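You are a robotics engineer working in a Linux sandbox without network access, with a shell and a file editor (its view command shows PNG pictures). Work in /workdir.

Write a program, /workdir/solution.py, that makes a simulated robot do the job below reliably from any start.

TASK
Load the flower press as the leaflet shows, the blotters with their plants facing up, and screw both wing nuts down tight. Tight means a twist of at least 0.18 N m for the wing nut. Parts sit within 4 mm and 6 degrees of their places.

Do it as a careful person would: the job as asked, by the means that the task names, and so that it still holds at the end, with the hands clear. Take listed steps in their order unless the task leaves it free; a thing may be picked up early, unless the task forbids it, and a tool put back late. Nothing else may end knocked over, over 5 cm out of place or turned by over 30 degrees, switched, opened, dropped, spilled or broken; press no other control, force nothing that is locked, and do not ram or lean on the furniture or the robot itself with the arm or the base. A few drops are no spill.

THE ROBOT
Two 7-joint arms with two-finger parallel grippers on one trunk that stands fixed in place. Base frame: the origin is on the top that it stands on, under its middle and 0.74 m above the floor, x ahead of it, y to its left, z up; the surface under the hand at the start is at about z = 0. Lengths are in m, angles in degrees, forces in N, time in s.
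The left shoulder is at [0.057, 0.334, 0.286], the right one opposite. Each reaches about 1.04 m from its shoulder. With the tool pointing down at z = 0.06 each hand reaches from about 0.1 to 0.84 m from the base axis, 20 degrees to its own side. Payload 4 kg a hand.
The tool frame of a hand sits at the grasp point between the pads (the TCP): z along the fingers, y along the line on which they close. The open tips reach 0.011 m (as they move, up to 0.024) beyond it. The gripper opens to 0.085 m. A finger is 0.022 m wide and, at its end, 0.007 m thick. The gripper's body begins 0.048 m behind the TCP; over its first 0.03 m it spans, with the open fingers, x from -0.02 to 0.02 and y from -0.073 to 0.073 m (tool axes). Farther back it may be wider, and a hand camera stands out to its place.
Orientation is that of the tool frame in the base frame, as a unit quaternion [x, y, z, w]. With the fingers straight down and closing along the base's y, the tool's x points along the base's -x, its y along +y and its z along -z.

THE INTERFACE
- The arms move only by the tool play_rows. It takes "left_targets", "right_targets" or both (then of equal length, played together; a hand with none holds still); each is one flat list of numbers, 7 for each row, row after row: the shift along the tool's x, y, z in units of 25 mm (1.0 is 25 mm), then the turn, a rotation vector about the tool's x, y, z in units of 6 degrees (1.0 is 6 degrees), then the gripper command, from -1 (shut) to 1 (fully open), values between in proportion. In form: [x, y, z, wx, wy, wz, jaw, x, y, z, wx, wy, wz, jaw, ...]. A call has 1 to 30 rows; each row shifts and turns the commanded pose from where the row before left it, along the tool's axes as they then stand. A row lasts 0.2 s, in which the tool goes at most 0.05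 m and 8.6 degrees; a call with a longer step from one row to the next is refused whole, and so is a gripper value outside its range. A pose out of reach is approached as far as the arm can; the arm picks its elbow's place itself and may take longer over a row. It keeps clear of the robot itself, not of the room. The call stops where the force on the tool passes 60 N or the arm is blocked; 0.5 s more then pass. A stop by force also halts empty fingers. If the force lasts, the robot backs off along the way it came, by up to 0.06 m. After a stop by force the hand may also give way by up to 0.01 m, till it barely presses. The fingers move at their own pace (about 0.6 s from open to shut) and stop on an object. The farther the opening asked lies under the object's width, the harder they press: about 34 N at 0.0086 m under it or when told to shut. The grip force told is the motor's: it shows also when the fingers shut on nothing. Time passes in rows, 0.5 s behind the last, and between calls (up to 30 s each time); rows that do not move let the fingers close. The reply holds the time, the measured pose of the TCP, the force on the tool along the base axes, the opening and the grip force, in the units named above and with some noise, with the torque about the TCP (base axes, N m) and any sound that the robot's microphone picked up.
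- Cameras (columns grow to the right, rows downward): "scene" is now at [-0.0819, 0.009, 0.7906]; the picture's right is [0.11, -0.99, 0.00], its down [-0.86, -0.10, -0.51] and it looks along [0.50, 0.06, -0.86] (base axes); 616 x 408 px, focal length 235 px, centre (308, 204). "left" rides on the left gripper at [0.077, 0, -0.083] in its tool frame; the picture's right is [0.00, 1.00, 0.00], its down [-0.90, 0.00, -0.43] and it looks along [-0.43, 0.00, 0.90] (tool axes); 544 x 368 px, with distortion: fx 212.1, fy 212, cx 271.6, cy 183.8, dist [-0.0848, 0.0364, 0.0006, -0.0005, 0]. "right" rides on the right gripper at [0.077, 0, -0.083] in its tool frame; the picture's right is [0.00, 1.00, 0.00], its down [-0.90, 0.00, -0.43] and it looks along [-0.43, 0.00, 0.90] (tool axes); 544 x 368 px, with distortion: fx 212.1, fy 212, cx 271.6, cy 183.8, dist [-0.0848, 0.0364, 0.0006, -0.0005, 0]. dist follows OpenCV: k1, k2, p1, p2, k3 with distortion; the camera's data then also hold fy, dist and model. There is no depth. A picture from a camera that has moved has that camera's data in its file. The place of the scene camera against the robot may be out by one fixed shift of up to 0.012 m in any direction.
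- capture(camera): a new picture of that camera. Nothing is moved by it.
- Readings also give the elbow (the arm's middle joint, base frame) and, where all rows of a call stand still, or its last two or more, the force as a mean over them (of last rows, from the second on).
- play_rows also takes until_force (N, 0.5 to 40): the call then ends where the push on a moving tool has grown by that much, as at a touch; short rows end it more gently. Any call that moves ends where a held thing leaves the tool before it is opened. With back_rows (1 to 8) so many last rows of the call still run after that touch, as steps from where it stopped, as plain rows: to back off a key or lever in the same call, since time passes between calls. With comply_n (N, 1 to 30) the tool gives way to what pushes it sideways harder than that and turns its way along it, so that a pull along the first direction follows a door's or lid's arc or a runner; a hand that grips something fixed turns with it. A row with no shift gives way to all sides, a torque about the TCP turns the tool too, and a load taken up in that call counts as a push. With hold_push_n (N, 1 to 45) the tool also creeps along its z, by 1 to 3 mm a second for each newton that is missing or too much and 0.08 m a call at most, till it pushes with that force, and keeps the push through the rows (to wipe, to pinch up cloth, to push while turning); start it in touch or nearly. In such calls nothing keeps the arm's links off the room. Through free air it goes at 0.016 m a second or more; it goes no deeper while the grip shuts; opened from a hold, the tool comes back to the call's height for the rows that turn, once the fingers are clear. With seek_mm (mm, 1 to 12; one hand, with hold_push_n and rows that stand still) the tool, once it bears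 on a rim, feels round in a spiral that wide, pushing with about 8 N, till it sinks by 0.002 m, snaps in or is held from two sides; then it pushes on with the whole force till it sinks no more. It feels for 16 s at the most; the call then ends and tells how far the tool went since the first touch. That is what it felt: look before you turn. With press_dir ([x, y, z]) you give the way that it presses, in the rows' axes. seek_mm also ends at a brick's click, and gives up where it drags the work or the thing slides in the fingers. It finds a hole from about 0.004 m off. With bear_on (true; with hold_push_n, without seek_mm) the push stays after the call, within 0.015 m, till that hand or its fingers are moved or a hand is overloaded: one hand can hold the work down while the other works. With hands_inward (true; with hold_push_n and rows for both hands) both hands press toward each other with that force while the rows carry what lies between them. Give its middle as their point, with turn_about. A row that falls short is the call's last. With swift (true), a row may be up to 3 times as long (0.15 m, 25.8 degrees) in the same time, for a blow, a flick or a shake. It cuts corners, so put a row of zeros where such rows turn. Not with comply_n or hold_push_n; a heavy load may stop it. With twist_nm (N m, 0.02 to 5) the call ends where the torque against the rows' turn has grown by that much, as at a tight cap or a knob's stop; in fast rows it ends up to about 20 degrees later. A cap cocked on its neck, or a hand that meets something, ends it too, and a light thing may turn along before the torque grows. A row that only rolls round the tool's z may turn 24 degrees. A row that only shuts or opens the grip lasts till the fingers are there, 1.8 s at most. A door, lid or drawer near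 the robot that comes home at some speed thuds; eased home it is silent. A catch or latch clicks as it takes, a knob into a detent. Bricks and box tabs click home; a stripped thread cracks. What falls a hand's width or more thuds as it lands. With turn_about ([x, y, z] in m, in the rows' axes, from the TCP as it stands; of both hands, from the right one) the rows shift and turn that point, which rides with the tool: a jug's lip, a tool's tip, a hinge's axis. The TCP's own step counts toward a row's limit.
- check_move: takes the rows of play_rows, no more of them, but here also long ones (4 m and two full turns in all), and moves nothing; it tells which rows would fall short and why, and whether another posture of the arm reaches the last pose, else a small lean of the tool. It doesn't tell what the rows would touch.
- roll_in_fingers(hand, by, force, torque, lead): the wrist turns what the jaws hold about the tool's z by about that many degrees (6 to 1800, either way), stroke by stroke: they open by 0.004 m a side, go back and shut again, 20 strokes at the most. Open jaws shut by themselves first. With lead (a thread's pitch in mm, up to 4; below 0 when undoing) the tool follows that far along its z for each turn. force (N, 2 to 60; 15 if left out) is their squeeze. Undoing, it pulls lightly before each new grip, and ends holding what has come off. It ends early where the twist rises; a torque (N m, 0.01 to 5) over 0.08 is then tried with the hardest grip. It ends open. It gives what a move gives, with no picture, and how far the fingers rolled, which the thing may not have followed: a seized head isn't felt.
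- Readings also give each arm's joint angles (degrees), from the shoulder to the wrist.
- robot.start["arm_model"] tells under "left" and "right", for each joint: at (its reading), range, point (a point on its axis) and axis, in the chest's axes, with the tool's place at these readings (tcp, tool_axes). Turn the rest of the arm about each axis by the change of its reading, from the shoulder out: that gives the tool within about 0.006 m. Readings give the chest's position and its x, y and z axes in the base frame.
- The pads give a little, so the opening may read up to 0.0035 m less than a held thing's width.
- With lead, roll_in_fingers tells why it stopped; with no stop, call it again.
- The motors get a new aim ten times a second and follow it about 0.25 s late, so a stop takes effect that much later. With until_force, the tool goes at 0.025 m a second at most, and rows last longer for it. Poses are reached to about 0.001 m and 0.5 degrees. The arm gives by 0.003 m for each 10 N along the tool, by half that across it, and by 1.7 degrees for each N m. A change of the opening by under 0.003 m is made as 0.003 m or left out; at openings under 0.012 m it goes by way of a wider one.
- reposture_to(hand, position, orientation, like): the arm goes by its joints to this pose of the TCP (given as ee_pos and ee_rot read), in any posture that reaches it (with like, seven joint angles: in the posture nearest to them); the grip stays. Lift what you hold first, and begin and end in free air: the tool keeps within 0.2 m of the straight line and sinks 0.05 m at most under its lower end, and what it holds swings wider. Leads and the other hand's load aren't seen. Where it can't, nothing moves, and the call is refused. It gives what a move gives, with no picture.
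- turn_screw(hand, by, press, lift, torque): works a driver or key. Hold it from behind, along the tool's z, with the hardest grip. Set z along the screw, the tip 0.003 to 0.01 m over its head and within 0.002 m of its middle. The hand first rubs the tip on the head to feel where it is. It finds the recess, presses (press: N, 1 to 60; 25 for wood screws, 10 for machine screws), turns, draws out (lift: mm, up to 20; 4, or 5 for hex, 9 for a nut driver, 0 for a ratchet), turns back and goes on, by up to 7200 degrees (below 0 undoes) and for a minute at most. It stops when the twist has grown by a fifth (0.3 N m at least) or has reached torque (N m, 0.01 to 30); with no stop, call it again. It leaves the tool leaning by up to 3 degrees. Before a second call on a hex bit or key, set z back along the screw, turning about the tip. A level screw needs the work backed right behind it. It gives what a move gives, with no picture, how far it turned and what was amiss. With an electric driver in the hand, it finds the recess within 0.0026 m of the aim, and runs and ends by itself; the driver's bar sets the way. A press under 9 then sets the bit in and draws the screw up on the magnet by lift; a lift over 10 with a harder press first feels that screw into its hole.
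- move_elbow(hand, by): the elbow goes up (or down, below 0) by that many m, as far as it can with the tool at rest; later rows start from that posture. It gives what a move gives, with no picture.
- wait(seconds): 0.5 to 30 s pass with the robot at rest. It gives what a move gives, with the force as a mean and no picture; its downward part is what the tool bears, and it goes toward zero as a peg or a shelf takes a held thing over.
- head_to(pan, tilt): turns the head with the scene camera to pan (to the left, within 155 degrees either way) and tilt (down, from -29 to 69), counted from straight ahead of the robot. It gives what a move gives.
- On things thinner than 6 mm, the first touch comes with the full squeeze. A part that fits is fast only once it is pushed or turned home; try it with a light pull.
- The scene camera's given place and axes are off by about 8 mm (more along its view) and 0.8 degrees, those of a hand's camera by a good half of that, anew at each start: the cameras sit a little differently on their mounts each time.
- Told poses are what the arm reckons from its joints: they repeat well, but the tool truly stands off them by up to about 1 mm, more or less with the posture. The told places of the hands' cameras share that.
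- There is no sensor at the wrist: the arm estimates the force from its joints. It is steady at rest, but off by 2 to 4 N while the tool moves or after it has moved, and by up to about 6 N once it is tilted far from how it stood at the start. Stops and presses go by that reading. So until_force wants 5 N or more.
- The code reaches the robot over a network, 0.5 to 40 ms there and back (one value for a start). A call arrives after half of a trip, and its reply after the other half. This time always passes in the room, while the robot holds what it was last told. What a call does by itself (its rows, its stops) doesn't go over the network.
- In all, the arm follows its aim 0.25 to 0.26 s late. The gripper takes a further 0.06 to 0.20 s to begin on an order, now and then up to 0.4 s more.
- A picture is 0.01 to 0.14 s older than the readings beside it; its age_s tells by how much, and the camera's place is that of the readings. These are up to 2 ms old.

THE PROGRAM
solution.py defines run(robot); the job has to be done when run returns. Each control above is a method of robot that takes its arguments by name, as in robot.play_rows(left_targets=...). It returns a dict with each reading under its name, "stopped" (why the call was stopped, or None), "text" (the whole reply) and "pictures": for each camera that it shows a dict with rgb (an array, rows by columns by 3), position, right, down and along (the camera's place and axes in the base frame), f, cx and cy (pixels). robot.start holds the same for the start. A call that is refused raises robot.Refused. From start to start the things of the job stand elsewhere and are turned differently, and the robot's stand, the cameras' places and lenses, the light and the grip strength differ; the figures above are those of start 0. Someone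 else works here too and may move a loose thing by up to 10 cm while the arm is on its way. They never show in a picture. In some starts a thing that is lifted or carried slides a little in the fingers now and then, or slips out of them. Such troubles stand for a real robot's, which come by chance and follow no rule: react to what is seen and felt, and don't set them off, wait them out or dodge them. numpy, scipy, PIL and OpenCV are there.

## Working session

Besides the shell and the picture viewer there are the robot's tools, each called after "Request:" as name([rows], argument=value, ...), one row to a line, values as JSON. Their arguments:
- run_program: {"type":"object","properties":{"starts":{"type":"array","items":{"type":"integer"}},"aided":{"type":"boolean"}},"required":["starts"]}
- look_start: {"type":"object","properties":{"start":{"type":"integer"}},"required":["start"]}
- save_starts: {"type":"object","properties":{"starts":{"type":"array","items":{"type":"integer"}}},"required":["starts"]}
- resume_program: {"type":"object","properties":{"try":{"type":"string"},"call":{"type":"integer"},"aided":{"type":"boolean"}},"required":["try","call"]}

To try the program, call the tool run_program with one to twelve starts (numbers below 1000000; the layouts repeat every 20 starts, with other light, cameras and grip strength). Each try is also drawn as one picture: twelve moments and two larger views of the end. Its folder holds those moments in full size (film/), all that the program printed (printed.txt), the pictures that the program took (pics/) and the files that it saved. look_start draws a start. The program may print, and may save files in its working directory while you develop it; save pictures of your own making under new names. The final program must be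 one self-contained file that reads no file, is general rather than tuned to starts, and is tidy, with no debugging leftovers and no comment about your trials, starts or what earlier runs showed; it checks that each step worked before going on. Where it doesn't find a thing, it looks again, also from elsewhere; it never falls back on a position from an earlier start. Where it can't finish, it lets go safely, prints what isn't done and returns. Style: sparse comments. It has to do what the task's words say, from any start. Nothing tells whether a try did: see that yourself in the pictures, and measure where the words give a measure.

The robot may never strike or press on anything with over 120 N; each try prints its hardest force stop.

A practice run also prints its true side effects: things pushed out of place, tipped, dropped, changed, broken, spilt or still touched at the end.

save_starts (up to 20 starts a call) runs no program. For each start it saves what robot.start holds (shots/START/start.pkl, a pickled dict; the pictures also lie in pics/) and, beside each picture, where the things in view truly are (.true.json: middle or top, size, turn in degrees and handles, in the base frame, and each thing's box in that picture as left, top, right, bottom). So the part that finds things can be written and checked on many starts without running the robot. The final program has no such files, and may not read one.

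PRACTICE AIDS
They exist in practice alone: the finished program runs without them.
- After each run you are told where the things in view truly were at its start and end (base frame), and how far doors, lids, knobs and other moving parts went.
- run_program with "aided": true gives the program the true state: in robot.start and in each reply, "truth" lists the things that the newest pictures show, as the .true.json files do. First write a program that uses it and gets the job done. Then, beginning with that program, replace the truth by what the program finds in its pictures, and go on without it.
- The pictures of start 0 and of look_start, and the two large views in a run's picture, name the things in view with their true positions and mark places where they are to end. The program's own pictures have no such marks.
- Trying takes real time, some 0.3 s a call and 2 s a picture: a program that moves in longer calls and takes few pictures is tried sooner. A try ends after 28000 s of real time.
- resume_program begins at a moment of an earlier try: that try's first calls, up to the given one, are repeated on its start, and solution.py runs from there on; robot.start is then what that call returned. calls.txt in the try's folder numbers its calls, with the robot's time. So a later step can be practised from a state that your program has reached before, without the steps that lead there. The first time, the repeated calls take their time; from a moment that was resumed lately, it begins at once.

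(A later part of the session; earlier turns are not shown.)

```bash
cd /workdir/dev && cat build.sh && cat p1.py && cat p2.py
```

```text
#!/bin/bash
cd /workdir/dev; cat p1.py p2.py p3.py p4.py > ../solution.py
[ "$1" = final ] || cat dbg.py >> ../solution.py
cd /tmp && python3 -c "exec(open('/workdir/solution.py').read())" && wc -l /workdir/solution.py
"""Load the flower press (card, daisy, card, fern, card, top board) and tighten both wing nuts.

Poses are 4x4 matrices in the base frame, lengths are in m and angles in degrees.
A sheet's frame lies on its upper face, a nut's on its foot, the press's on the table.
"""
from contextlib import suppress
from dataclasses import dataclass
from itertools import chain, product

import cv2
import numpy as np
from scipy.spatial import ConvexHull
from scipy.spatial.transform import Rotation

LAYERS = ('card', 'daisy blotter', 'card', 'fern blotter', 'card', 'top board')
THICKNESS = {'card': 0.004, 'daisy blotter': 0.003, 'fern blotter': 0.003, 'top board': 0.012}
SHEET_HALF = (0.085, 0.027)
HOLE_RADIUS = 0.0043
FRAME_HALF = (0.11, 0.05)
FRAME_TOP = 0.017
BOLT_X = 0.070
BOLT_TOP = 0.059
THREAD_START = 0.053  # of the foot of a nut that has just been set on
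LEAFLET = (0.21, 0.0965, 0.265)  # half width, half depth and height of the folded card
HUB_WIDTH = 0.012
WING_SPAN = 0.033
PITCH = 0.001
OPEN = 0.085
CAMERA = np.array([0.077, 0.0, -0.083])
WRIST = 0.3095


class Setback(Exception):
    """A step did not work; it may be tried again."""


# ---------------------------------------------------------------- geometry

def shift(x=0.0, y=0.0, z=0.0):
    pose = np.eye(4)
    pose[:3, 3] = x, y, z
    return pose


def turn(x=0.0, y=0.0, z=0.0):
    pose = np.eye(4)
    pose[:3, :3] = cv2.Rodrigues(np.radians([x, y, z]))[0]
    return pose


def nudge(six):
    """A small motion: three shifts in mm and a rotation vector."""
    return shift(*np.asarray(six[:3]) / 1000) @ turn(*six[3:6])


def rotation_of(pose):
    return Rotation.from_matrix(pose[:3, :3]).as_rotvec(degrees=True)


def inverse(pose):
    return np.linalg.inv(pose)


def place(pose):
    return pose[:3, 3].copy()


def apply(pose, points):
    return np.asarray(points, float) @ pose[:3, :3].T + pose[:3, 3]


def bearing(vector):
    return np.degrees(np.arctan2(vector[1], vector[0]))


def tilt_of(pose):
    return np.degrees(np.arccos(np.clip(pose[2, 2], -1, 1)))


def wrap(angle, period=360):
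    return (angle + period / 2) % period - period / 2


def apart(a, b):
    return np.hypot(*(a[:2, 3] - b[:2, 3]))


def ramp(values, zero, one):
    return np.clip((values - zero) / (one - zero), 0, 1)


def pointing_down(position, yaw, lean=0.0):
    """A tool pose with the camera's side towards yaw; a positive lean raises the camera."""
    return shift(*position) @ turn(z=yaw) @ turn(x=180) @ turn(y=lean)


def swing_and_yaw(tool):
    """Split a tool's orientation into its swing off the vertical and its yaw."""
    axis = np.cross([0, 0, -1], tool[:3, 2])
    sine = np.linalg.norm(axis)
    swing = axis / max(sine, 1e-9) * np.degrees(np.arctan2(sine, -tool[2, 2]))
    return swing, bearing((turn(*-swing) @ tool)[:, 0])


def tip_reach(gap):
    """How far the fingertips stand beyond the TCP; they swing on 57 mm links."""
    return np.sqrt(0.0571 ** 2 - (gap / 2 - 0.0059) ** 2) - 0.0328


def fingertips(gap):
    return np.array([(x, side * (gap / 2 + y), tip_reach(gap))
                     for x in (-0.011, 0, 0.011) for side in (-1, 1) for y in (0.001, 0.007)])


def hand_outline(gap):
    """Points on the outside of the gripper, its camera and the wrist."""
    tip, knuckle = tip_reach(gap), 0.062 + 0.13 * gap
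    corners = [(0.011, gap / 2 + 0.007, tip), (0.014, gap / 2 + 0.022, tip - 0.04),
               (0.02, knuckle, -0.048), (0.02, knuckle, -0.08)]
    corners += [(x, y, z) for z in (-0.1, -0.15, -0.2, -0.25, -0.31)
                for x, y in ((0.045, 0.019), (0.019, 0.045))]
    points = [(a * x, b * y, z) for x, y, z in corners for a in (-1, 1) for b in (-1, 1)]
    points += [(x, b * y, z) for b in (-1, 1) for x, y, z in
               ((0.06, 0.025, -0.08), (0.098, 0.025, -0.07), (0.11, 0.025, -0.1), (0.09, 0.05, -0.16))]
    return np.array(points)


# ---------------------------------------------------------------- seeing

# Against the table: log red/green, log blue/green and log brightness; then leeway in hue and deepest shade.
COLOURS = {
    'table': (0.0, 0.0, 0.0, 0.04, 0.9),
    'card': (0.385, -0.15, -0.05, 0.05, 0.6),
    'wood': (0.29, -0.07, 0.2, 0.05, 0.75),
    'pink': (0.50, 0.31, 0.07, 0.07, 0.45),
    'yellow': (0.21, -0.25, 0.38, 0.05, 0.3),
    'leaf': (-0.1, -0.35, -0.1, 0.1, 0.3),
    'red': (1.05, 0.05, -0.7, 0.2, 0.3),
    'violet': (0.50, 0.70, -0.5, 0.17, 0.3),
    'blue': (-0.15, 0.42, -0.1, 0.08, 0.6),
    'cream': (0.19, 0.08, 0.1, 0.035, 0.6),
    'grey': (0.16, 0.2, 0.2, 0.04, 1.05),
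    'brass': (0.40, -0.7, -0.3, 0.17, 0.75),
}


def box(half_x, half_y, low, high):
    return np.array(list(product((-half_x, half_x), (-half_y, half_y), (low, high))))


def disc(radius, heights, x=0.0, y=0.0):
    return np.array([(x + radius * np.cos(angle), y + radius * np.sin(angle), z)
                     for angle in np.radians(range(0, 360, 20)) for z in heights])


def square_grid(half, cell):
    steps = np.arange(-round(half / cell), round(half / cell) + 1) * cell
    return np.dstack(np.meshgrid(steps, steps, 0))


def sample(image, pixels, outside=0.0):
    return cv2.remap(image, pixels.astype(np.float32), None, cv2.INTER_LINEAR, borderValue=outside)


@dataclass
class Patch:
    """Part of a look from above: the band from near to far round a rectangle, and what its colours count."""
    colours: str
    weight: float
    half: tuple
    near: float = -1.0
    far: float = 0.0
    centre: tuple = (0.0, 0.0)

    def kernel(self, points):
        out = np.abs(points[..., :2] - self.centre) - self.half
        distance = np.linalg.norm(np.maximum(out, 0), axis=-1) + np.minimum(out.max(axis=-1), 0)
        inside = (distance > self.near) & (distance <= self.far)
        return self.weight * inside / inside.sum()


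@dataclass
class Shape:
    colours: str
    height: float  # at which the pattern is looked for
    pattern: list
    parts: list  # convex bodies, given by their corners
    marks: list = ()  # holes and screw heads
    period: int = 180  # of the pattern, when turned


def sheet_shape(kind, colours, *pattern):
    around = [Patch(colours, -0.7, SHEET_HALF, 0.004, 0.014), Patch('table', 0.3, SHEET_HALF, 0.004, 0.02)]
    return Shape(colours, 0.018, [*pattern, *around], [box(*SHEET_HALF, -THICKNESS[kind], 0)],
                 [disc(HOLE_RADIUS, [0], x) for x in (-BOLT_X, BOLT_X)])


WING = np.array([(x, y, z) for y in (-1.5, 1.5) for x, z in
                 ((5, 2), (14, 7.5), (16.5, 11.5), (16, 16), (12.5, 18), (9, 16), (5, 10))]) / 1000
STAND = np.vstack([box(*LEAFLET[:2], 0, 0), box(LEAFLET[0], 0, 0, LEAFLET[2]) + (0, 0.055, 0)])
SHAPES = {
    'card': sheet_shape('card', 'card wood', Patch('card wood', 0.4, SHEET_HALF), Patch('card', 0.4, SHEET_HALF),
                        Patch('red violet pink', -2, (0.05, 0.012))),
    'daisy blotter': sheet_shape('daisy blotter', 'pink', Patch('pink', 1.1, SHEET_HALF)),
    'fern blotter': sheet_shape('fern blotter', 'yellow leaf', Patch('yellow', 0.9, SHEET_HALF),
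                                Patch('leaf', 0.8, (0.05, 0.018))),
    'top board': sheet_shape('top board', 'wood card', Patch('wood', 0.5, SHEET_HALF),
                             Patch('violet pink grey cream', 0.4, (0, 0), far=0.013),
                             *(Patch('red pink brass', 0.25, (0, 0), far=0.013, centre=(x, 0)) for x in (-0.037, 0.037)),
                             *(Patch('pink grey blue table', -0.5, (0.01, 0.022), centre=(x, 0)) for x in (-0.07, 0.07)),
                             Patch('table blue', -1, (0.08, 0.022))),
    'press': Shape('wood card', 0.01,
                   [Patch('wood card', 0.8, FRAME_HALF), Patch('wood card', -0.7, FRAME_HALF, 0.004, 0.016),
                    Patch('table pink', -1, FRAME_HALF), Patch('table', 0.3, FRAME_HALF, 0.004, 0.016)],
                   [box(*FRAME_HALF, 0, 0.005), box(0.102, 0.042, 0.005, 0.0135)],
                   [disc(0.003, [0.0148], x, y) for x in (-0.09, 0.09) for y in (-0.0345, 0.0345)]),
    'wing nut': Shape('brass yellow', 0.007,
                      [Patch('brass yellow', 0.8, (0, 0), far=0.009), Patch('table', -0.4, (0, 0), far=0.009),
                       Patch('brass yellow leaf red violet pink', -2, (0, 0), 0.02, 0.03),
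                       Patch('red violet pink grey', -1.5, (0, 0), far=0.016),
                       Patch('table', 0.4, (0, 0), 0.018, 0.028)],
                      [disc(0.009, [0, 0.002]), disc(0.0062, [0, 0.01]), WING, WING * (-1, 1, 1)], period=1),
    'leaflet': Shape('cream grey', 0.0,
                     [Patch('cream grey', 0.4, (0.2, 0.04), centre=(0, 0.045 - LEAFLET[1])),
                      Patch('card wood red violet brass', 0.6, (0.17, 0.025), centre=(0, 0.05 - LEAFLET[1])),
                      Patch('table', 0.6, (0.21, 0.01), centre=(0, -0.012 - LEAFLET[1])),
                      Patch('table', -1, (0.21, 0.02), centre=(0, 0.022 - LEAFLET[1]))],
                     [box(*LEAFLET[:2], 0, 0.002)], period=360),
}


class View:
    """One picture with its camera."""

    def __init__(self, picture, mount=np.eye(4), table_colour=None, tool=None):
        self.told = shift(*picture['position'])
        self.told[:3, :3] = np.transpose([picture[axis] for axis in ('right', 'down', 'along')])
        self.mount, self.tool = mount, tool
        self.focal = np.array([picture['f'], picture.get('fy', picture['f'])])
        self.centre = np.array([picture['cx'], picture['cy']])
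        self.distortion = picture.get('dist', np.zeros(5))
        self.rgb = cv2.GaussianBlur(np.asarray(picture['rgb'], np.float32), (0, 0), 0.6)
        self.logs = np.log(self.rgb + 8)
        red, green, blue = np.moveaxis(self.logs, 2, 0)
        table = (red < green - 0.04) & (blue < green - 0.06) & (green > 4.2)
        self.table_colour = np.median(self.logs[table], axis=0) if table.mean() > 0.02 else table_colour
        if self.table_colour is None:
            raise Setback('the table is not in view')
        self.hidden = np.zeros(green.shape, np.float32) if tool is None else self.fingers()
        self.shares = self.classify()

    def fingers(self):
        dark = (self.logs.max(axis=2) < self.table_colour[1] - 0.65).astype(np.uint8)
        _, labels = cv2.connectedComponents(cv2.morphologyEx(dark, cv2.MORPH_OPEN, np.ones((7, 7))))
        return cv2.dilate(np.isin(labels, labels[-1][labels[-1] > 0]).astype(np.float32), np.ones((11, 11)))

    def slopes(self, points):
        local = apply(inverse(self.told @ self.mount), points)
        return local[..., :2] / np.maximum(local[..., 2:], 0.005)

    def blank(self, points):
        """Disregard the colours inside the silhouette of these points."""
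        mask = np.ones_like(self.hidden)
        cv2.fillConvexPoly(mask, cv2.convexHull(self.project(points).clip(-9000, 9000).astype(np.int32)), 0)
        self.shares = {name: share * mask for name, share in self.shares.items()}

    def project(self, points):
        slopes = self.slopes(points)
        k1, k2, p1, p2, k3 = self.distortion
        r2 = np.minimum((slopes ** 2).sum(axis=-1, keepdims=True), 4)
        scale = 1 + r2 * (k1 + r2 * (k2 + r2 * k3)) + 2 * slopes @ [[p2], [p1]]
        return (slopes * scale + r2 * (p2, p1)) * self.focal + self.centre

    def classify(self):
        """Each colour's share in each pixel, allowing for shade and overexposure."""
        odds = {}
        for name, (red, blue, light, leeway, deepest) in COLOURS.items():
            metric = ((np.eye(3) - 1 / 3) / leeway + 1.3).astype(np.float32)
            pixels = np.moveaxis(self.logs @ metric, 2, 0).copy()
            shades = np.arange(-deepest, 0.16, 0.15)[:, None]
            tones = np.minimum(self.table_colour + (red, 0, blue) + light + shades, np.log(263)) @ metric
            miss = np.min([((pixels - tone[:, None, None]) ** 2).sum(axis=0) for tone in np.float32(tones)], axis=0)
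            odds[name] = np.exp(-miss / 2) / leeway ** 2
        total = sum(odds.values()) + 2
        return {name: odd / total for name, odd in odds.items()}

    def like(self, colours):
        return sum(self.shares[name] for name in colours.split())

    def scan(self, shape, around, radius, least=0.54):
        """Level poses near a place where the picture shows the shape's pattern, best first."""
        size = max(np.hypot(*np.abs(patch.centre) + patch.half) + patch.far for patch in shape.pattern)
        ground = square_grid(radius + size, size / 22) + (*place(around)[:2], shape.height)
        pixels, stencil = self.project(ground), square_grid(size, size / 22)
        maps = [sample(self.like(patch.colours), pixels) for patch in shape.pattern]
        yaws = range(0, shape.period, 6)
        scores = np.array([sum(cv2.filter2D(image, -1, patch.kernel(apply(turn(z=-yaw), stencil)))
                               for image, patch in zip(maps, shape.pattern)) for yaw in yaws])
        best = scores.max(axis=0) * (np.linalg.norm((ground - place(around))[..., :2], axis=2) < radius)
        found, extent = [], 1.7 * np.vstack(shape.parts).max(axis=0)[:2]
        while best.max() > least and len(found) < 5:
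            row, column = np.unravel_index(best.argmax(), best.shape)
            found.append(shift(*ground[row, column, :2]) @ turn(z=yaws[scores[:, row, column].argmax()]))
            best[(np.abs(apply(inverse(found[-1]), ground)[..., :2]) < extent).all(axis=2)] = 0
        return found

    def match(self, shape, pose):
        """How well the upper face of a sheet in this pose shows the shape's pattern."""
        stencil = square_grid(SHEET_HALF[0], 0.002)
        pixels = self.project(apply(pose, stencil))
        return sum((sample(self.like(patch.colours), pixels) * patch.kernel(stencil)).sum()
                   for patch in shape.pattern if patch.near < 0)

    def clutter(self, points):
        """The share of these points that are seen against something other than bare table."""
        things = self.like('card wood pink yellow red brass cream')
        return sample(things, self.project(points)[None]).mean()

    def outline(self, pose, parts):
        """Points on the silhouette of the parts, with their outward normals in the picture."""
        hulls = [ConvexHull(self.slopes(apply(pose, part)) * self.focal, qhull_options='QJ') for part in parts]
        points, normals = [], []
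        for part, hull in zip(parts, hulls):
            order = np.r_[hull.vertices, hull.vertices[0]]
            sides = np.diff(hull.points[order], axis=0)
            lengths = np.linalg.norm(sides, axis=1, keepdims=True)
            run = np.r_[0, np.cumsum(lengths)]
            count = int(np.clip(run[-1] / 2.5, 14, 240))
            index = np.interp((np.arange(count) + 0.5) / count * run[-1], run, np.arange(len(run)))
            side = index.astype(int)
            points.append(part[order[side]] + (index - side)[:, None] * np.diff(part[order], axis=0)[side])
            normals.append(sides[side, ::-1] * (1, -1) / lengths[side])
        points, normals = np.vstack(points), np.vstack(normals)
        shown = sample(self.hidden, self.project(apply(pose, points))[None], 1)[0] == 0
        flat = self.slopes(apply(pose, points)) * self.focal
        for hull in hulls:
            shown &= (flat @ hull.equations[:, :2].T + hull.equations[:, 2]).max(axis=1) > -0.1
        return points[shown], normals[shown]

    def edges(self, pose, parts, reach, colours=None):
        """Where the outline truly runs: at the border of the colours, or else at the sharpest edge."""
        points, normals = self.outline(pose, parts)
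        if not len(points):
            return points, normals, normals, 0
        pixels = self.project(apply(pose, points))
        steps = np.arange(-reach - 3, reach + 3.1, 0.5)
        lines = pixels[:, None] + steps[:, None] * normals[:, None]
        if colours:
            kernel = np.array([[1, 2, 3, 3, 2, 0, -2, -3, -3, -2, -1]]) / 11
            strength = cv2.filter2D(sample(self.like(colours), lines), -1, kernel) / 0.3
        else:
            profile = sample(self.rgb, lines)
            strength = np.linalg.norm(np.gradient(profile, axis=1), axis=2) / 2.5
        strength = strength[:, 6:-6] * (sample(self.hidden, lines, 1)[:, 6:-6] == 0)
        peak = np.argmax(strength * (1 - 0.4 * (steps[6:-6] / reach) ** 2), axis=1).clip(1, strength.shape[1] - 2)
        before, at, after = (strength[np.arange(len(peak)), peak + i] for i in (-1, 0, 1))
        offset = steps[6 + peak] + np.clip((after - before) / np.maximum(2 * at - before - after, 1e-6) / 4, -0.5, 0.5)
        found = at > 1
        return points[found], normals[found], (pixels + offset[:, None] * normals)[found], len(points)


EDGE_INSET = 0.3  # px by which a body's edge shows inside its true outline
LEVEL = (30, 30, 0, 0, 0, 20)
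FREE = (30, 30, 10, 10, 5, 20)
GRIPPED = (10, 1, 3, 0.5, 5, 1)


def fit(views, shape, pose, slack, reaches=(12, 6, 3, 2), mount_slack=(0,) * 6):
    """Draw a shape onto its edges in the views. Gives the pose and the share of the outline that agrees."""
    slack = np.r_[slack, mount_slack]
    free, mount = np.flatnonzero(slack), views[0].mount

    def unpack(values):
        change = np.zeros(12)
        change[free] = values * slack[free]
        if any(mount_slack):
            for view in views:
                view.mount = mount @ nudge(change[6:])
        return pose @ nudge(change[:6])

    def misses(values):
        moved = unpack(values)
        return np.concatenate([((view.project(apply(moved, points)) - seen) * normals).sum(axis=1) - inset
                               for view, inset, (points, normals, seen, _) in found])

    values = np.zeros(len(free))
    for reach in np.repeat(reaches, 2):
        moved, fine = unpack(values), reach <= 3
        found = [(view, EDGE_INSET, view.edges(moved, shape.parts, reach, None if fine else shape.colours)) for view in views]
        if fine and shape.marks:
            found += [(view, 0, view.edges(moved, shape.marks, reach)) for view in views]
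        miss = misses(values)
        slope = np.array([misses(values + step) - miss for step in np.eye(len(free)) / 1000]) * 1000
        change, prior = np.zeros(len(free)), np.eye(len(free)) * reach / 2
        for _ in range(8):
            weighted = slope / (1 + ((miss + change @ slope) * 5 / reach) ** 2)
            change = -np.linalg.solve(weighted @ slope.T + prior, weighted @ miss + prior @ values)
        values += change
    agreeing = np.sum(np.abs(misses(values)) < 0.4 * reaches[-1])
    return unpack(values), agreeing / max(sum(edges[3] for _, _, edges in found), 14)


def locate(view, kind, near):
    """The pose of the thing of this kind that lies nearest to a place, and how well its outline agrees."""
    shape, eye = SHAPES[kind], place(view.told)
    for spot in sorted(view.scan(shape, near, 0.15), key=lambda spot: apart(spot, near)):
        def lifted(height):
            towards = (eye - place(spot)) * (height - shape.height) / (eye[2] - shape.height)
            return shift(*towards[:2], height) @ spot

        if kind in THICKNESS:
            guesses = [lifted(floor + THICKNESS[kind]) for floor in (0, 0.014, 0.028, 0.045)]
            fits = [fit([view], shape, guess, FREE) for guess in guesses]
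            fits += [fit([view], shape, fit([view], shape, guess, LEVEL, (6, 3))[0], FREE, (3, 2)) for guess in guesses]
        else:
            fits = [fit([view], shape, spot @ turn(z=yaw), LEVEL, (6, 4, 2)) for yaw in range(0, 180, 36)]
        pose, agreement = max(fits, key=lambda result: result[1])
        if agreement > 0.5 and (kind not in THICKNESS or view.match(shape, pose) > 0.55):
            return pose, agreement
    return None, 0
```

```bash
cd /workdir/dev && cat p3.py && cat dbg.py
```

```text
# ---------------------------------------------------------------- arms

class Room:
    """The tall things that hands and loads keep away from."""

    def __init__(self):
        self.posts = [(0.0, 0.0, 0.055, 0.17), (-0.07, 0.0, 0.06, 0.8)]  # x, y, radius, height
        self.faces = ConvexHull(STAND).equations
        self.leaflet = None

    def clearance(self, points):
        x, y, z = np.reshape(points, (-1, 3)).T
        gaps = [np.maximum(np.hypot(x - px, y - py) - radius, z - height).min()
                for px, py, radius, height in self.posts]
        if self.leaflet is not None:
            local = apply(inverse(self.leaflet), np.reshape(points, (-1, 3)))
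            gaps.append((local @ self.faces[:, :3].T + self.faces[:, 3]).max(axis=1).min())
        return min(gaps)


class Arm:
    TRAVEL_HEIGHT = 0.11
    PARK_HEIGHT = 0.33

    def __init__(self, robot, side, room):
        self.robot, self.side, self.room = robot, side, room
        self.outward = 1 if side == 'left' else -1
        self.state = robot.start
        joints = np.array(robot.start['arm_model'][side]['point']) + robot.start['chest position']
        self.shoulder = np.array([*joints[0][:2], joints[1][2]])
        room.posts.append((*self.shoulder[:2], 0.05, 0.4))
        self.aim = self.pose
        self.opening = OPEN
        self.load = np.empty((0, 3))
        self.mount = np.eye(4)
        self.press = None  # as this arm reckons it
        self.table_colour = None
        self.parked = False

    def read(self, name):
        return self.state[f'{self.side}_{name}']

    @property
    def pose(self):
        pose = shift(*self.read('ee_pos'))
        pose[:3, :3] = Rotation.from_quat(self.read('ee_rot')).as_matrix()
        return pose

    @property
    def gap(self):
        return self.read('finger_gap')

    def reach_margin(self, tool):
        stretch = np.linalg.norm(apply(tool, (0, 0, -WRIST)) - self.shoulder)
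        return min(stretch - 0.238, 0.728 - stretch)

    def azimuth(self, tool):
        return bearing(apply(tool, (0, 0, -WRIST)) - self.shoulder)

    def roll(self, tool):
        """The tool's yaw counted from the middle of the wrist's range."""
        return wrap(swing_and_yaw(tool)[1] - self.azimuth(tool))

    def clearance(self, tools, gap):
        outline = np.vstack([hand_outline(gap), self.load])
        return self.room.clearance([apply(tool, outline) for tool in tools])

    def strain(self, tools, gap):
        """How awkward these poses are for this arm; infinite where it cannot take them."""
        margin = min(map(self.reach_margin, tools))
        roll = max(abs(self.roll(tool)) for tool in tools)
        if margin < 0 or roll > 160:
            return np.inf
        clearance = self.clearance(tools, gap)
        if clearance < 0.002:
            return np.inf
        return 2 * ramp(margin, 0.025, 0) + 4 * ramp(clearance, 0.02, 0) + (roll / 120) ** 4

    def rows(self, poses):
        rows, last = [], self.aim
        for pose in poses:
            step = inverse(last) @ pose
            rows += [*place(step) / 0.025, *rotation_of(step) / 6, self.opening / OPEN * 2 - 1]
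            last = pose
        return {f'{self.side}_targets': [float(value) for value in rows]}

    def play(self, poses, **limits):
        """Follow the poses, one a row. False where the arm stopped or fell short."""
        self.parked = False
        for first in range(0, len(poses), 30):
            part = poses[first:first + 30]
            self.state = self.robot.play_rows(**self.rows(part), **limits)
            self.aim = part[-1]
            miss = inverse(self.aim) @ self.pose
            short = np.linalg.norm(place(miss)) > 0.003 or np.linalg.norm(rotation_of(miss)) > 1.5
            if self.state['stopped'] or (short and 'out of reach' in self.state['text']):
                self.aim = self.pose
                return False
        return True

    def line(self, goal, step=0.025, degrees=7.0, **limits):
        start, way = self.aim, place(goal) - place(self.aim)
        rotation = rotation_of(inverse(start) @ goal)
        count = int(max(np.linalg.norm(way) / step, np.linalg.norm(rotation) / degrees)) + 1
        return self.play([shift(*way * part) @ start @ turn(*rotation * part)
                          for part in np.arange(1, count + 1) / count], **limits)

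    def rise(self, height, step=0.02):
        return self.line(shift(z=height) @ self.aim, step)

    def rest(self):
        self.state = self.robot.wait(seconds=0.5)

    def settle(self, goal, within=0.0004):
        """Go to a nearby pose in free air and trim away what the servos leave."""
        if not self.line(goal, 0.015):
            raise Setback('the arm does not get to its place')
        for _ in range(4):
            self.rest()
            miss = inverse(self.pose) @ goal
            offset, rotation = place(miss), rotation_of(miss)
            if np.linalg.norm(offset * (1, 1, 0.5)) < within and np.abs(rotation * (0.5, 0.5, 1)).max() < 0.25:
                break
            self.play([goal @ shift(*0.7 * offset) @ turn(*0.5 * rotation)])
            self.aim = goal

    def grip(self, opening):
        self.opening = opening
        self.play([self.aim])
        for _ in range(3):
            before = self.gap
            self.play([self.aim])
            if abs(self.gap - before) < 0.0007:
                break

    def sweep(self, start, goal, bulge):
        """Poses on an arc round the shoulder, with the wrist turning through its own range."""
        ends = []
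        for tool in (start, goal):
            out = place(tool) - self.shoulder
            swing, _ = swing_and_yaw(tool)
            ends.append(np.r_[np.hypot(*out[:2]), bearing(out), tool[2, 3],
                              self.azimuth(tool) + self.roll(tool), swing])
        wound = -self.outward * self.read('joint angles')[6]
        ends[0][3] += 360 * round((wound - self.roll(start)) / 360)
        change = ends[1] - ends[0]
        arc = np.radians(change[1]) * (max(ends[0][0], ends[1][0]) + abs(bulge))
        length = np.linalg.norm([abs(change[0]) + 3 * abs(bulge), arc, change[2]])
        count = int(max(length / 0.03, np.linalg.norm(change[3:]) / 7)) + 1
        poses = []
        for part in np.arange(1, count + 1) / count:
            radius, azimuth, z, yaw, *swing = ends[0] + part * change
            out = apply(turn(z=azimuth), (radius + bulge * np.sin(np.pi * part), 0, 0))
            poses.append(shift(*(self.shoulder + out)[:2], z) @ turn(*swing) @ pointing_down((0, 0, 0), yaw))
        return poses

    def route(self, goal):
        def column(tool, height):
            count = int(np.ceil(max(height - tool[2, 3], 0) / 0.025))
            return [shift(z=dz) @ tool for dz in np.linspace(0, height - tool[2, 3], count + 1)]

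        floor = self.TRAVEL_HEIGHT if self.room.leaflet is not None else self.PARK_HEIGHT
        best, best_room = None, -np.inf
        enough = min(0.025, self.clearance([self.aim, goal], self.gap) - 0.002)
        for height, bulge in product((floor, 0.2, self.PARK_HEIGHT), (0, -0.06, 0.06, -0.14)):
            up, down = column(self.aim, max(height, floor)), column(goal, max(height, floor))
            poses = up[1:] + self.sweep(up[-1], down[-1], bulge) + down[-2::-1]
            room = min(self.clearance(poses, self.gap), enough)
            room += min(min(map(self.reach_margin, poses)) + 0.002, 0)
            if room > best_room:
                best, best_room = poses, room
            if room >= enough:
                break
        return best

    def can_reach(self, *goals):
        poses = self.route(goals[0])
        poses = poses[::-(len(poses) // 24 + 1)][::-1] + list(goals[1:])
        return 'fall short' not in self.robot.check_move(**self.rows(poses))['text']

    def raise_elbow(self):
        self.state = self.robot.move_elbow(hand=self.side, by=0.3)

    def travel(self, goal):
        if self.parked:
            self.play(self.route(self.high_over(goal)))
        if not self.play(self.route(goal)):
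            if self.state['stopped']:
                raise Setback('the move was stopped')
            self.raise_elbow()
            if not self.play(self.route(goal)):
                raise Setback('the arm does not get there')
        if np.linalg.norm(place(self.pose) - place(goal)) > 0.002:
            self.aim = self.pose
            self.line(goal)

    def overlook(self, azimuth, radius):
        """A pose above everything on the table."""
        out = self.shoulder + apply(turn(z=azimuth), (radius, 0, 0))
        return pointing_down((*out[:2], self.PARK_HEIGHT), azimuth)

    def high_over(self, tool):
        radius = np.clip(np.hypot(*(place(tool) - self.shoulder)[:2]), 0.2, 0.6)
        return self.overlook(bearing(place(tool) - self.shoulder), radius) @ turn(z=-np.clip(self.roll(tool), -150, 150))

    def park(self):
        if self.parked:
            return
        home = self.overlook(85 * self.outward, 0.36)
        self.travel(self.high_over(self.aim))
        self.travel(home)
        if self.read('joint angles')[0] > 0:
            self.unwind(shift(z=0.1) @ home)
        self.raise_elbow()
        self.parked = True

    def unwind(self, pose):
        """Bring a shoulder that works backwards round to the plain posture."""
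        self.line(pose)
        with suppress(self.robot.Refused):
            self.state = self.robot.reposture_to(
                hand=self.side, position=place(pose).tolist(), like=[-85, 10, 0, 85, 0, 85, 0],
                orientation=Rotation.from_matrix(pose[:3, :3]).as_quat().tolist())
            self.aim = self.pose

    def lower(self, goal):
        return self.line(goal, 0.005, until_force=12)

    def look(self):
        self.rest()
        picture = self.robot.capture(camera=self.side)['pictures'][self.side]
        view = View(picture, self.mount, self.table_colour, self.pose, self.gap)
        self.table_colour = view.table_colour
        return view





# ================= development logging (not part of the final program)
import pickle as _pk, time as _time, traceback as _tb
np.set_printoptions(precision=2, suppress=True, linewidth=200)
_log = open('log.txt', 'w'); _S = dict(n=0, t=0, truth=[], pics=[])
def _six(p): return np.r_[place(p) * 1000, rotation_of(p)]
def _L(*a): print('%6.1f' % _S['t'], *a, file=_log, flush=True)
def _pp(p): return None if p is None else '(%.1f %.1f %.1f yaw %.1f tilt %.1f)' % (*place(p) * 1000, bearing(p[:, 0]), tilt_of(p))
def _tp(p): return '(%.1f %.1f %.1f yaw %.1f lean %.1f)' % (*place(p) * 1000, swing_and_yaw(p)[1], 180 - tilt_of(p))
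def _wrap(owner, name, before=None, after=None):
    g = owner is None; f = globals()[name] if g else getattr(owner, name)
    def w(*a, **k):
        if before: before(*a, **k)
        try: r = f(*a, **k)
        except Setback as e: _L('  SETBACK in', name, e); raise
        if after: after(r, *a, **k)
        return r
    globals().__setitem__(name, w) if g else setattr(owner, name, w)
class _Robot:
    def __init__(s, r): s.r = r; s.start = r.start; s.Refused = r.Refused
    def __getattr__(s, n):
        def f(**k):
            r = getattr(s.r, n)(**k); _S['n'] += 1; _S['t'] = r.get('t', _S['t'])
            if r.get('truth'): _S['truth'] = r['truth']
            if r.get('stopped') or 'out of reach' in r.get('text', '') or 'fall short' in r.get('text', '') or 'sound' in r.get('text', '') or n == 'reposture_to':
                _L('   call', _S['n'], n, r.get('stopped'), '|', ' '.join(l for l in r['text'].split('\n') if not l.startswith(('left_', 'right_', 'chest', 'head', 't:')))[:330])
            if n == 'capture': _S['last'] = r['pictures'][k['camera']]
            return r
        return f
def _saw(r, v, picture, mount=np.eye(4), table_colour=None, tool=None):
    v.number = len(_S['pics']); _S['pics'].append(dict(picture=picture, mount=mount, tool=tool, truth=_S['truth'], call=_S['n']))
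def _near(p):
    T = [t for t in _S['truth'] if 'rest' not in t['name'] and 'bottom' not in t['name']]
    if p is None or not T: return ''
    t = min(T, key=lambda t: np.linalg.norm(t['centre'] - place(p))); return 'TRUE %s %s yaw %s tilt %s z %s' % (t['name'], t['centre'] , t['yaw'], t['tilt'], t['foot_top_z'])
_wrap(View, '__init__', after=_saw)
_wrap(Arm, 'look', after=lambda v, a: _L('  look', v.number, a.side, _tp(a.pose), 'gap', a.gap, 'j', a.read('joint angles'), 'call', _S['n']))
_wrap(Arm, 'lower', after=lambda r, a, g, *k: _L('  lower', r, _tp(a.pose), 'miss', _six(inverse(g) @ a.pose), 'F', a.read('wrist_force')))
_wrap(Arm, 'grip', after=lambda r, a, o: _S.get('quiet') or _L('  grip %.4f' % o, a.gap, a.read('gripper_force')))
_wrap(Arm, 'play', after=lambda r, a, p, **k: 'twist_nm' in k and _L('  stroke', r, 'roll %.0f z %.1f' % (a.roll(a.pose), a.pose[2, 3] * 1000), 'gap', a.gap, 'grip', a.read('gripper_force'), 'M', a.read('moment'), 'F', a.read('wrist_force'), 'j', a.read('joint angles')))
_wrap(None, 'locate', after=lambda r, v, k, *a: _L('  locate', k, _pp(r[0]), 'q %.2f' % r[1], 'match %.2f' % v.match(SHAPES[k], r[0]) if r[0] is not None and k in THICKNESS else '', _near(r[0])))
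_wrap(None, 'fit', after=lambda r, v, s, p, *a, **k: _S.__setitem__('fit', (r, v, s, p)))
_wrap(Job, 'calibrate', after=lambda r, j, a: _L('calibrated', a.side, _pp(a.press), _six(a.mount), 'leaflet', _pp(j.room.leaflet)))
_wrap(Job, 'choose', after=lambda c, j, k, p, *a: _L('  choose', c.arm.side, 'for', _pp(p), 'grasp', _tp(c.source), 'roll %.0f' % c.arm.roll(c.source), 'give roll %.0f' % c.arm.roll(c.target @ c.hold.tool), 'cost %.1f' % c.hold.cost))
_wrap(Job, 'reseat', after=lambda r, j, *a: _L('  reseat %.2f' % (r * 1000), 'q %.2f' % _S['fit'][0][1], _six(inverse(_S['fit'][3]) @ _S['fit'][0][0]), _pp(_S['fit'][0][0]), _near(_S['fit'][0][0])))
_wrap(Job, 'on_top', after=lambda r, j, k: _L('  on_top', k, r, 'q %.2f' % _S['fit'][0][1], 'match %.2f' % _S['fit'][1][0].match(SHAPES[k], _S['fit'][3]), _six(inverse(_S['fit'][3]) @ _S['fit'][0][0])))
_wrap(Job, 'attempt', before=lambda j, s, *w: _L('STEP', s.__name__, *w, 'call', _S['n']))
_wrap(Job, 'back_off', before=lambda j: _L('BACK OFF'))
for _n in ('fetch', 'find', 'lay', 'start_nut', 'tighten', 'approach'): _wrap(Job, _n)
_run = run
def run(robot):
    try: _run(_Robot(robot))
    except Exception: _L(_tb.format_exc()); print(_tb.format_exc()[-900:])
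    _pk.dump(_S['pics'], open('views.pkl', 'wb')); print('t', _S['t'], 'calls', _S['n'], 'pics', len(_S['pics']))
```

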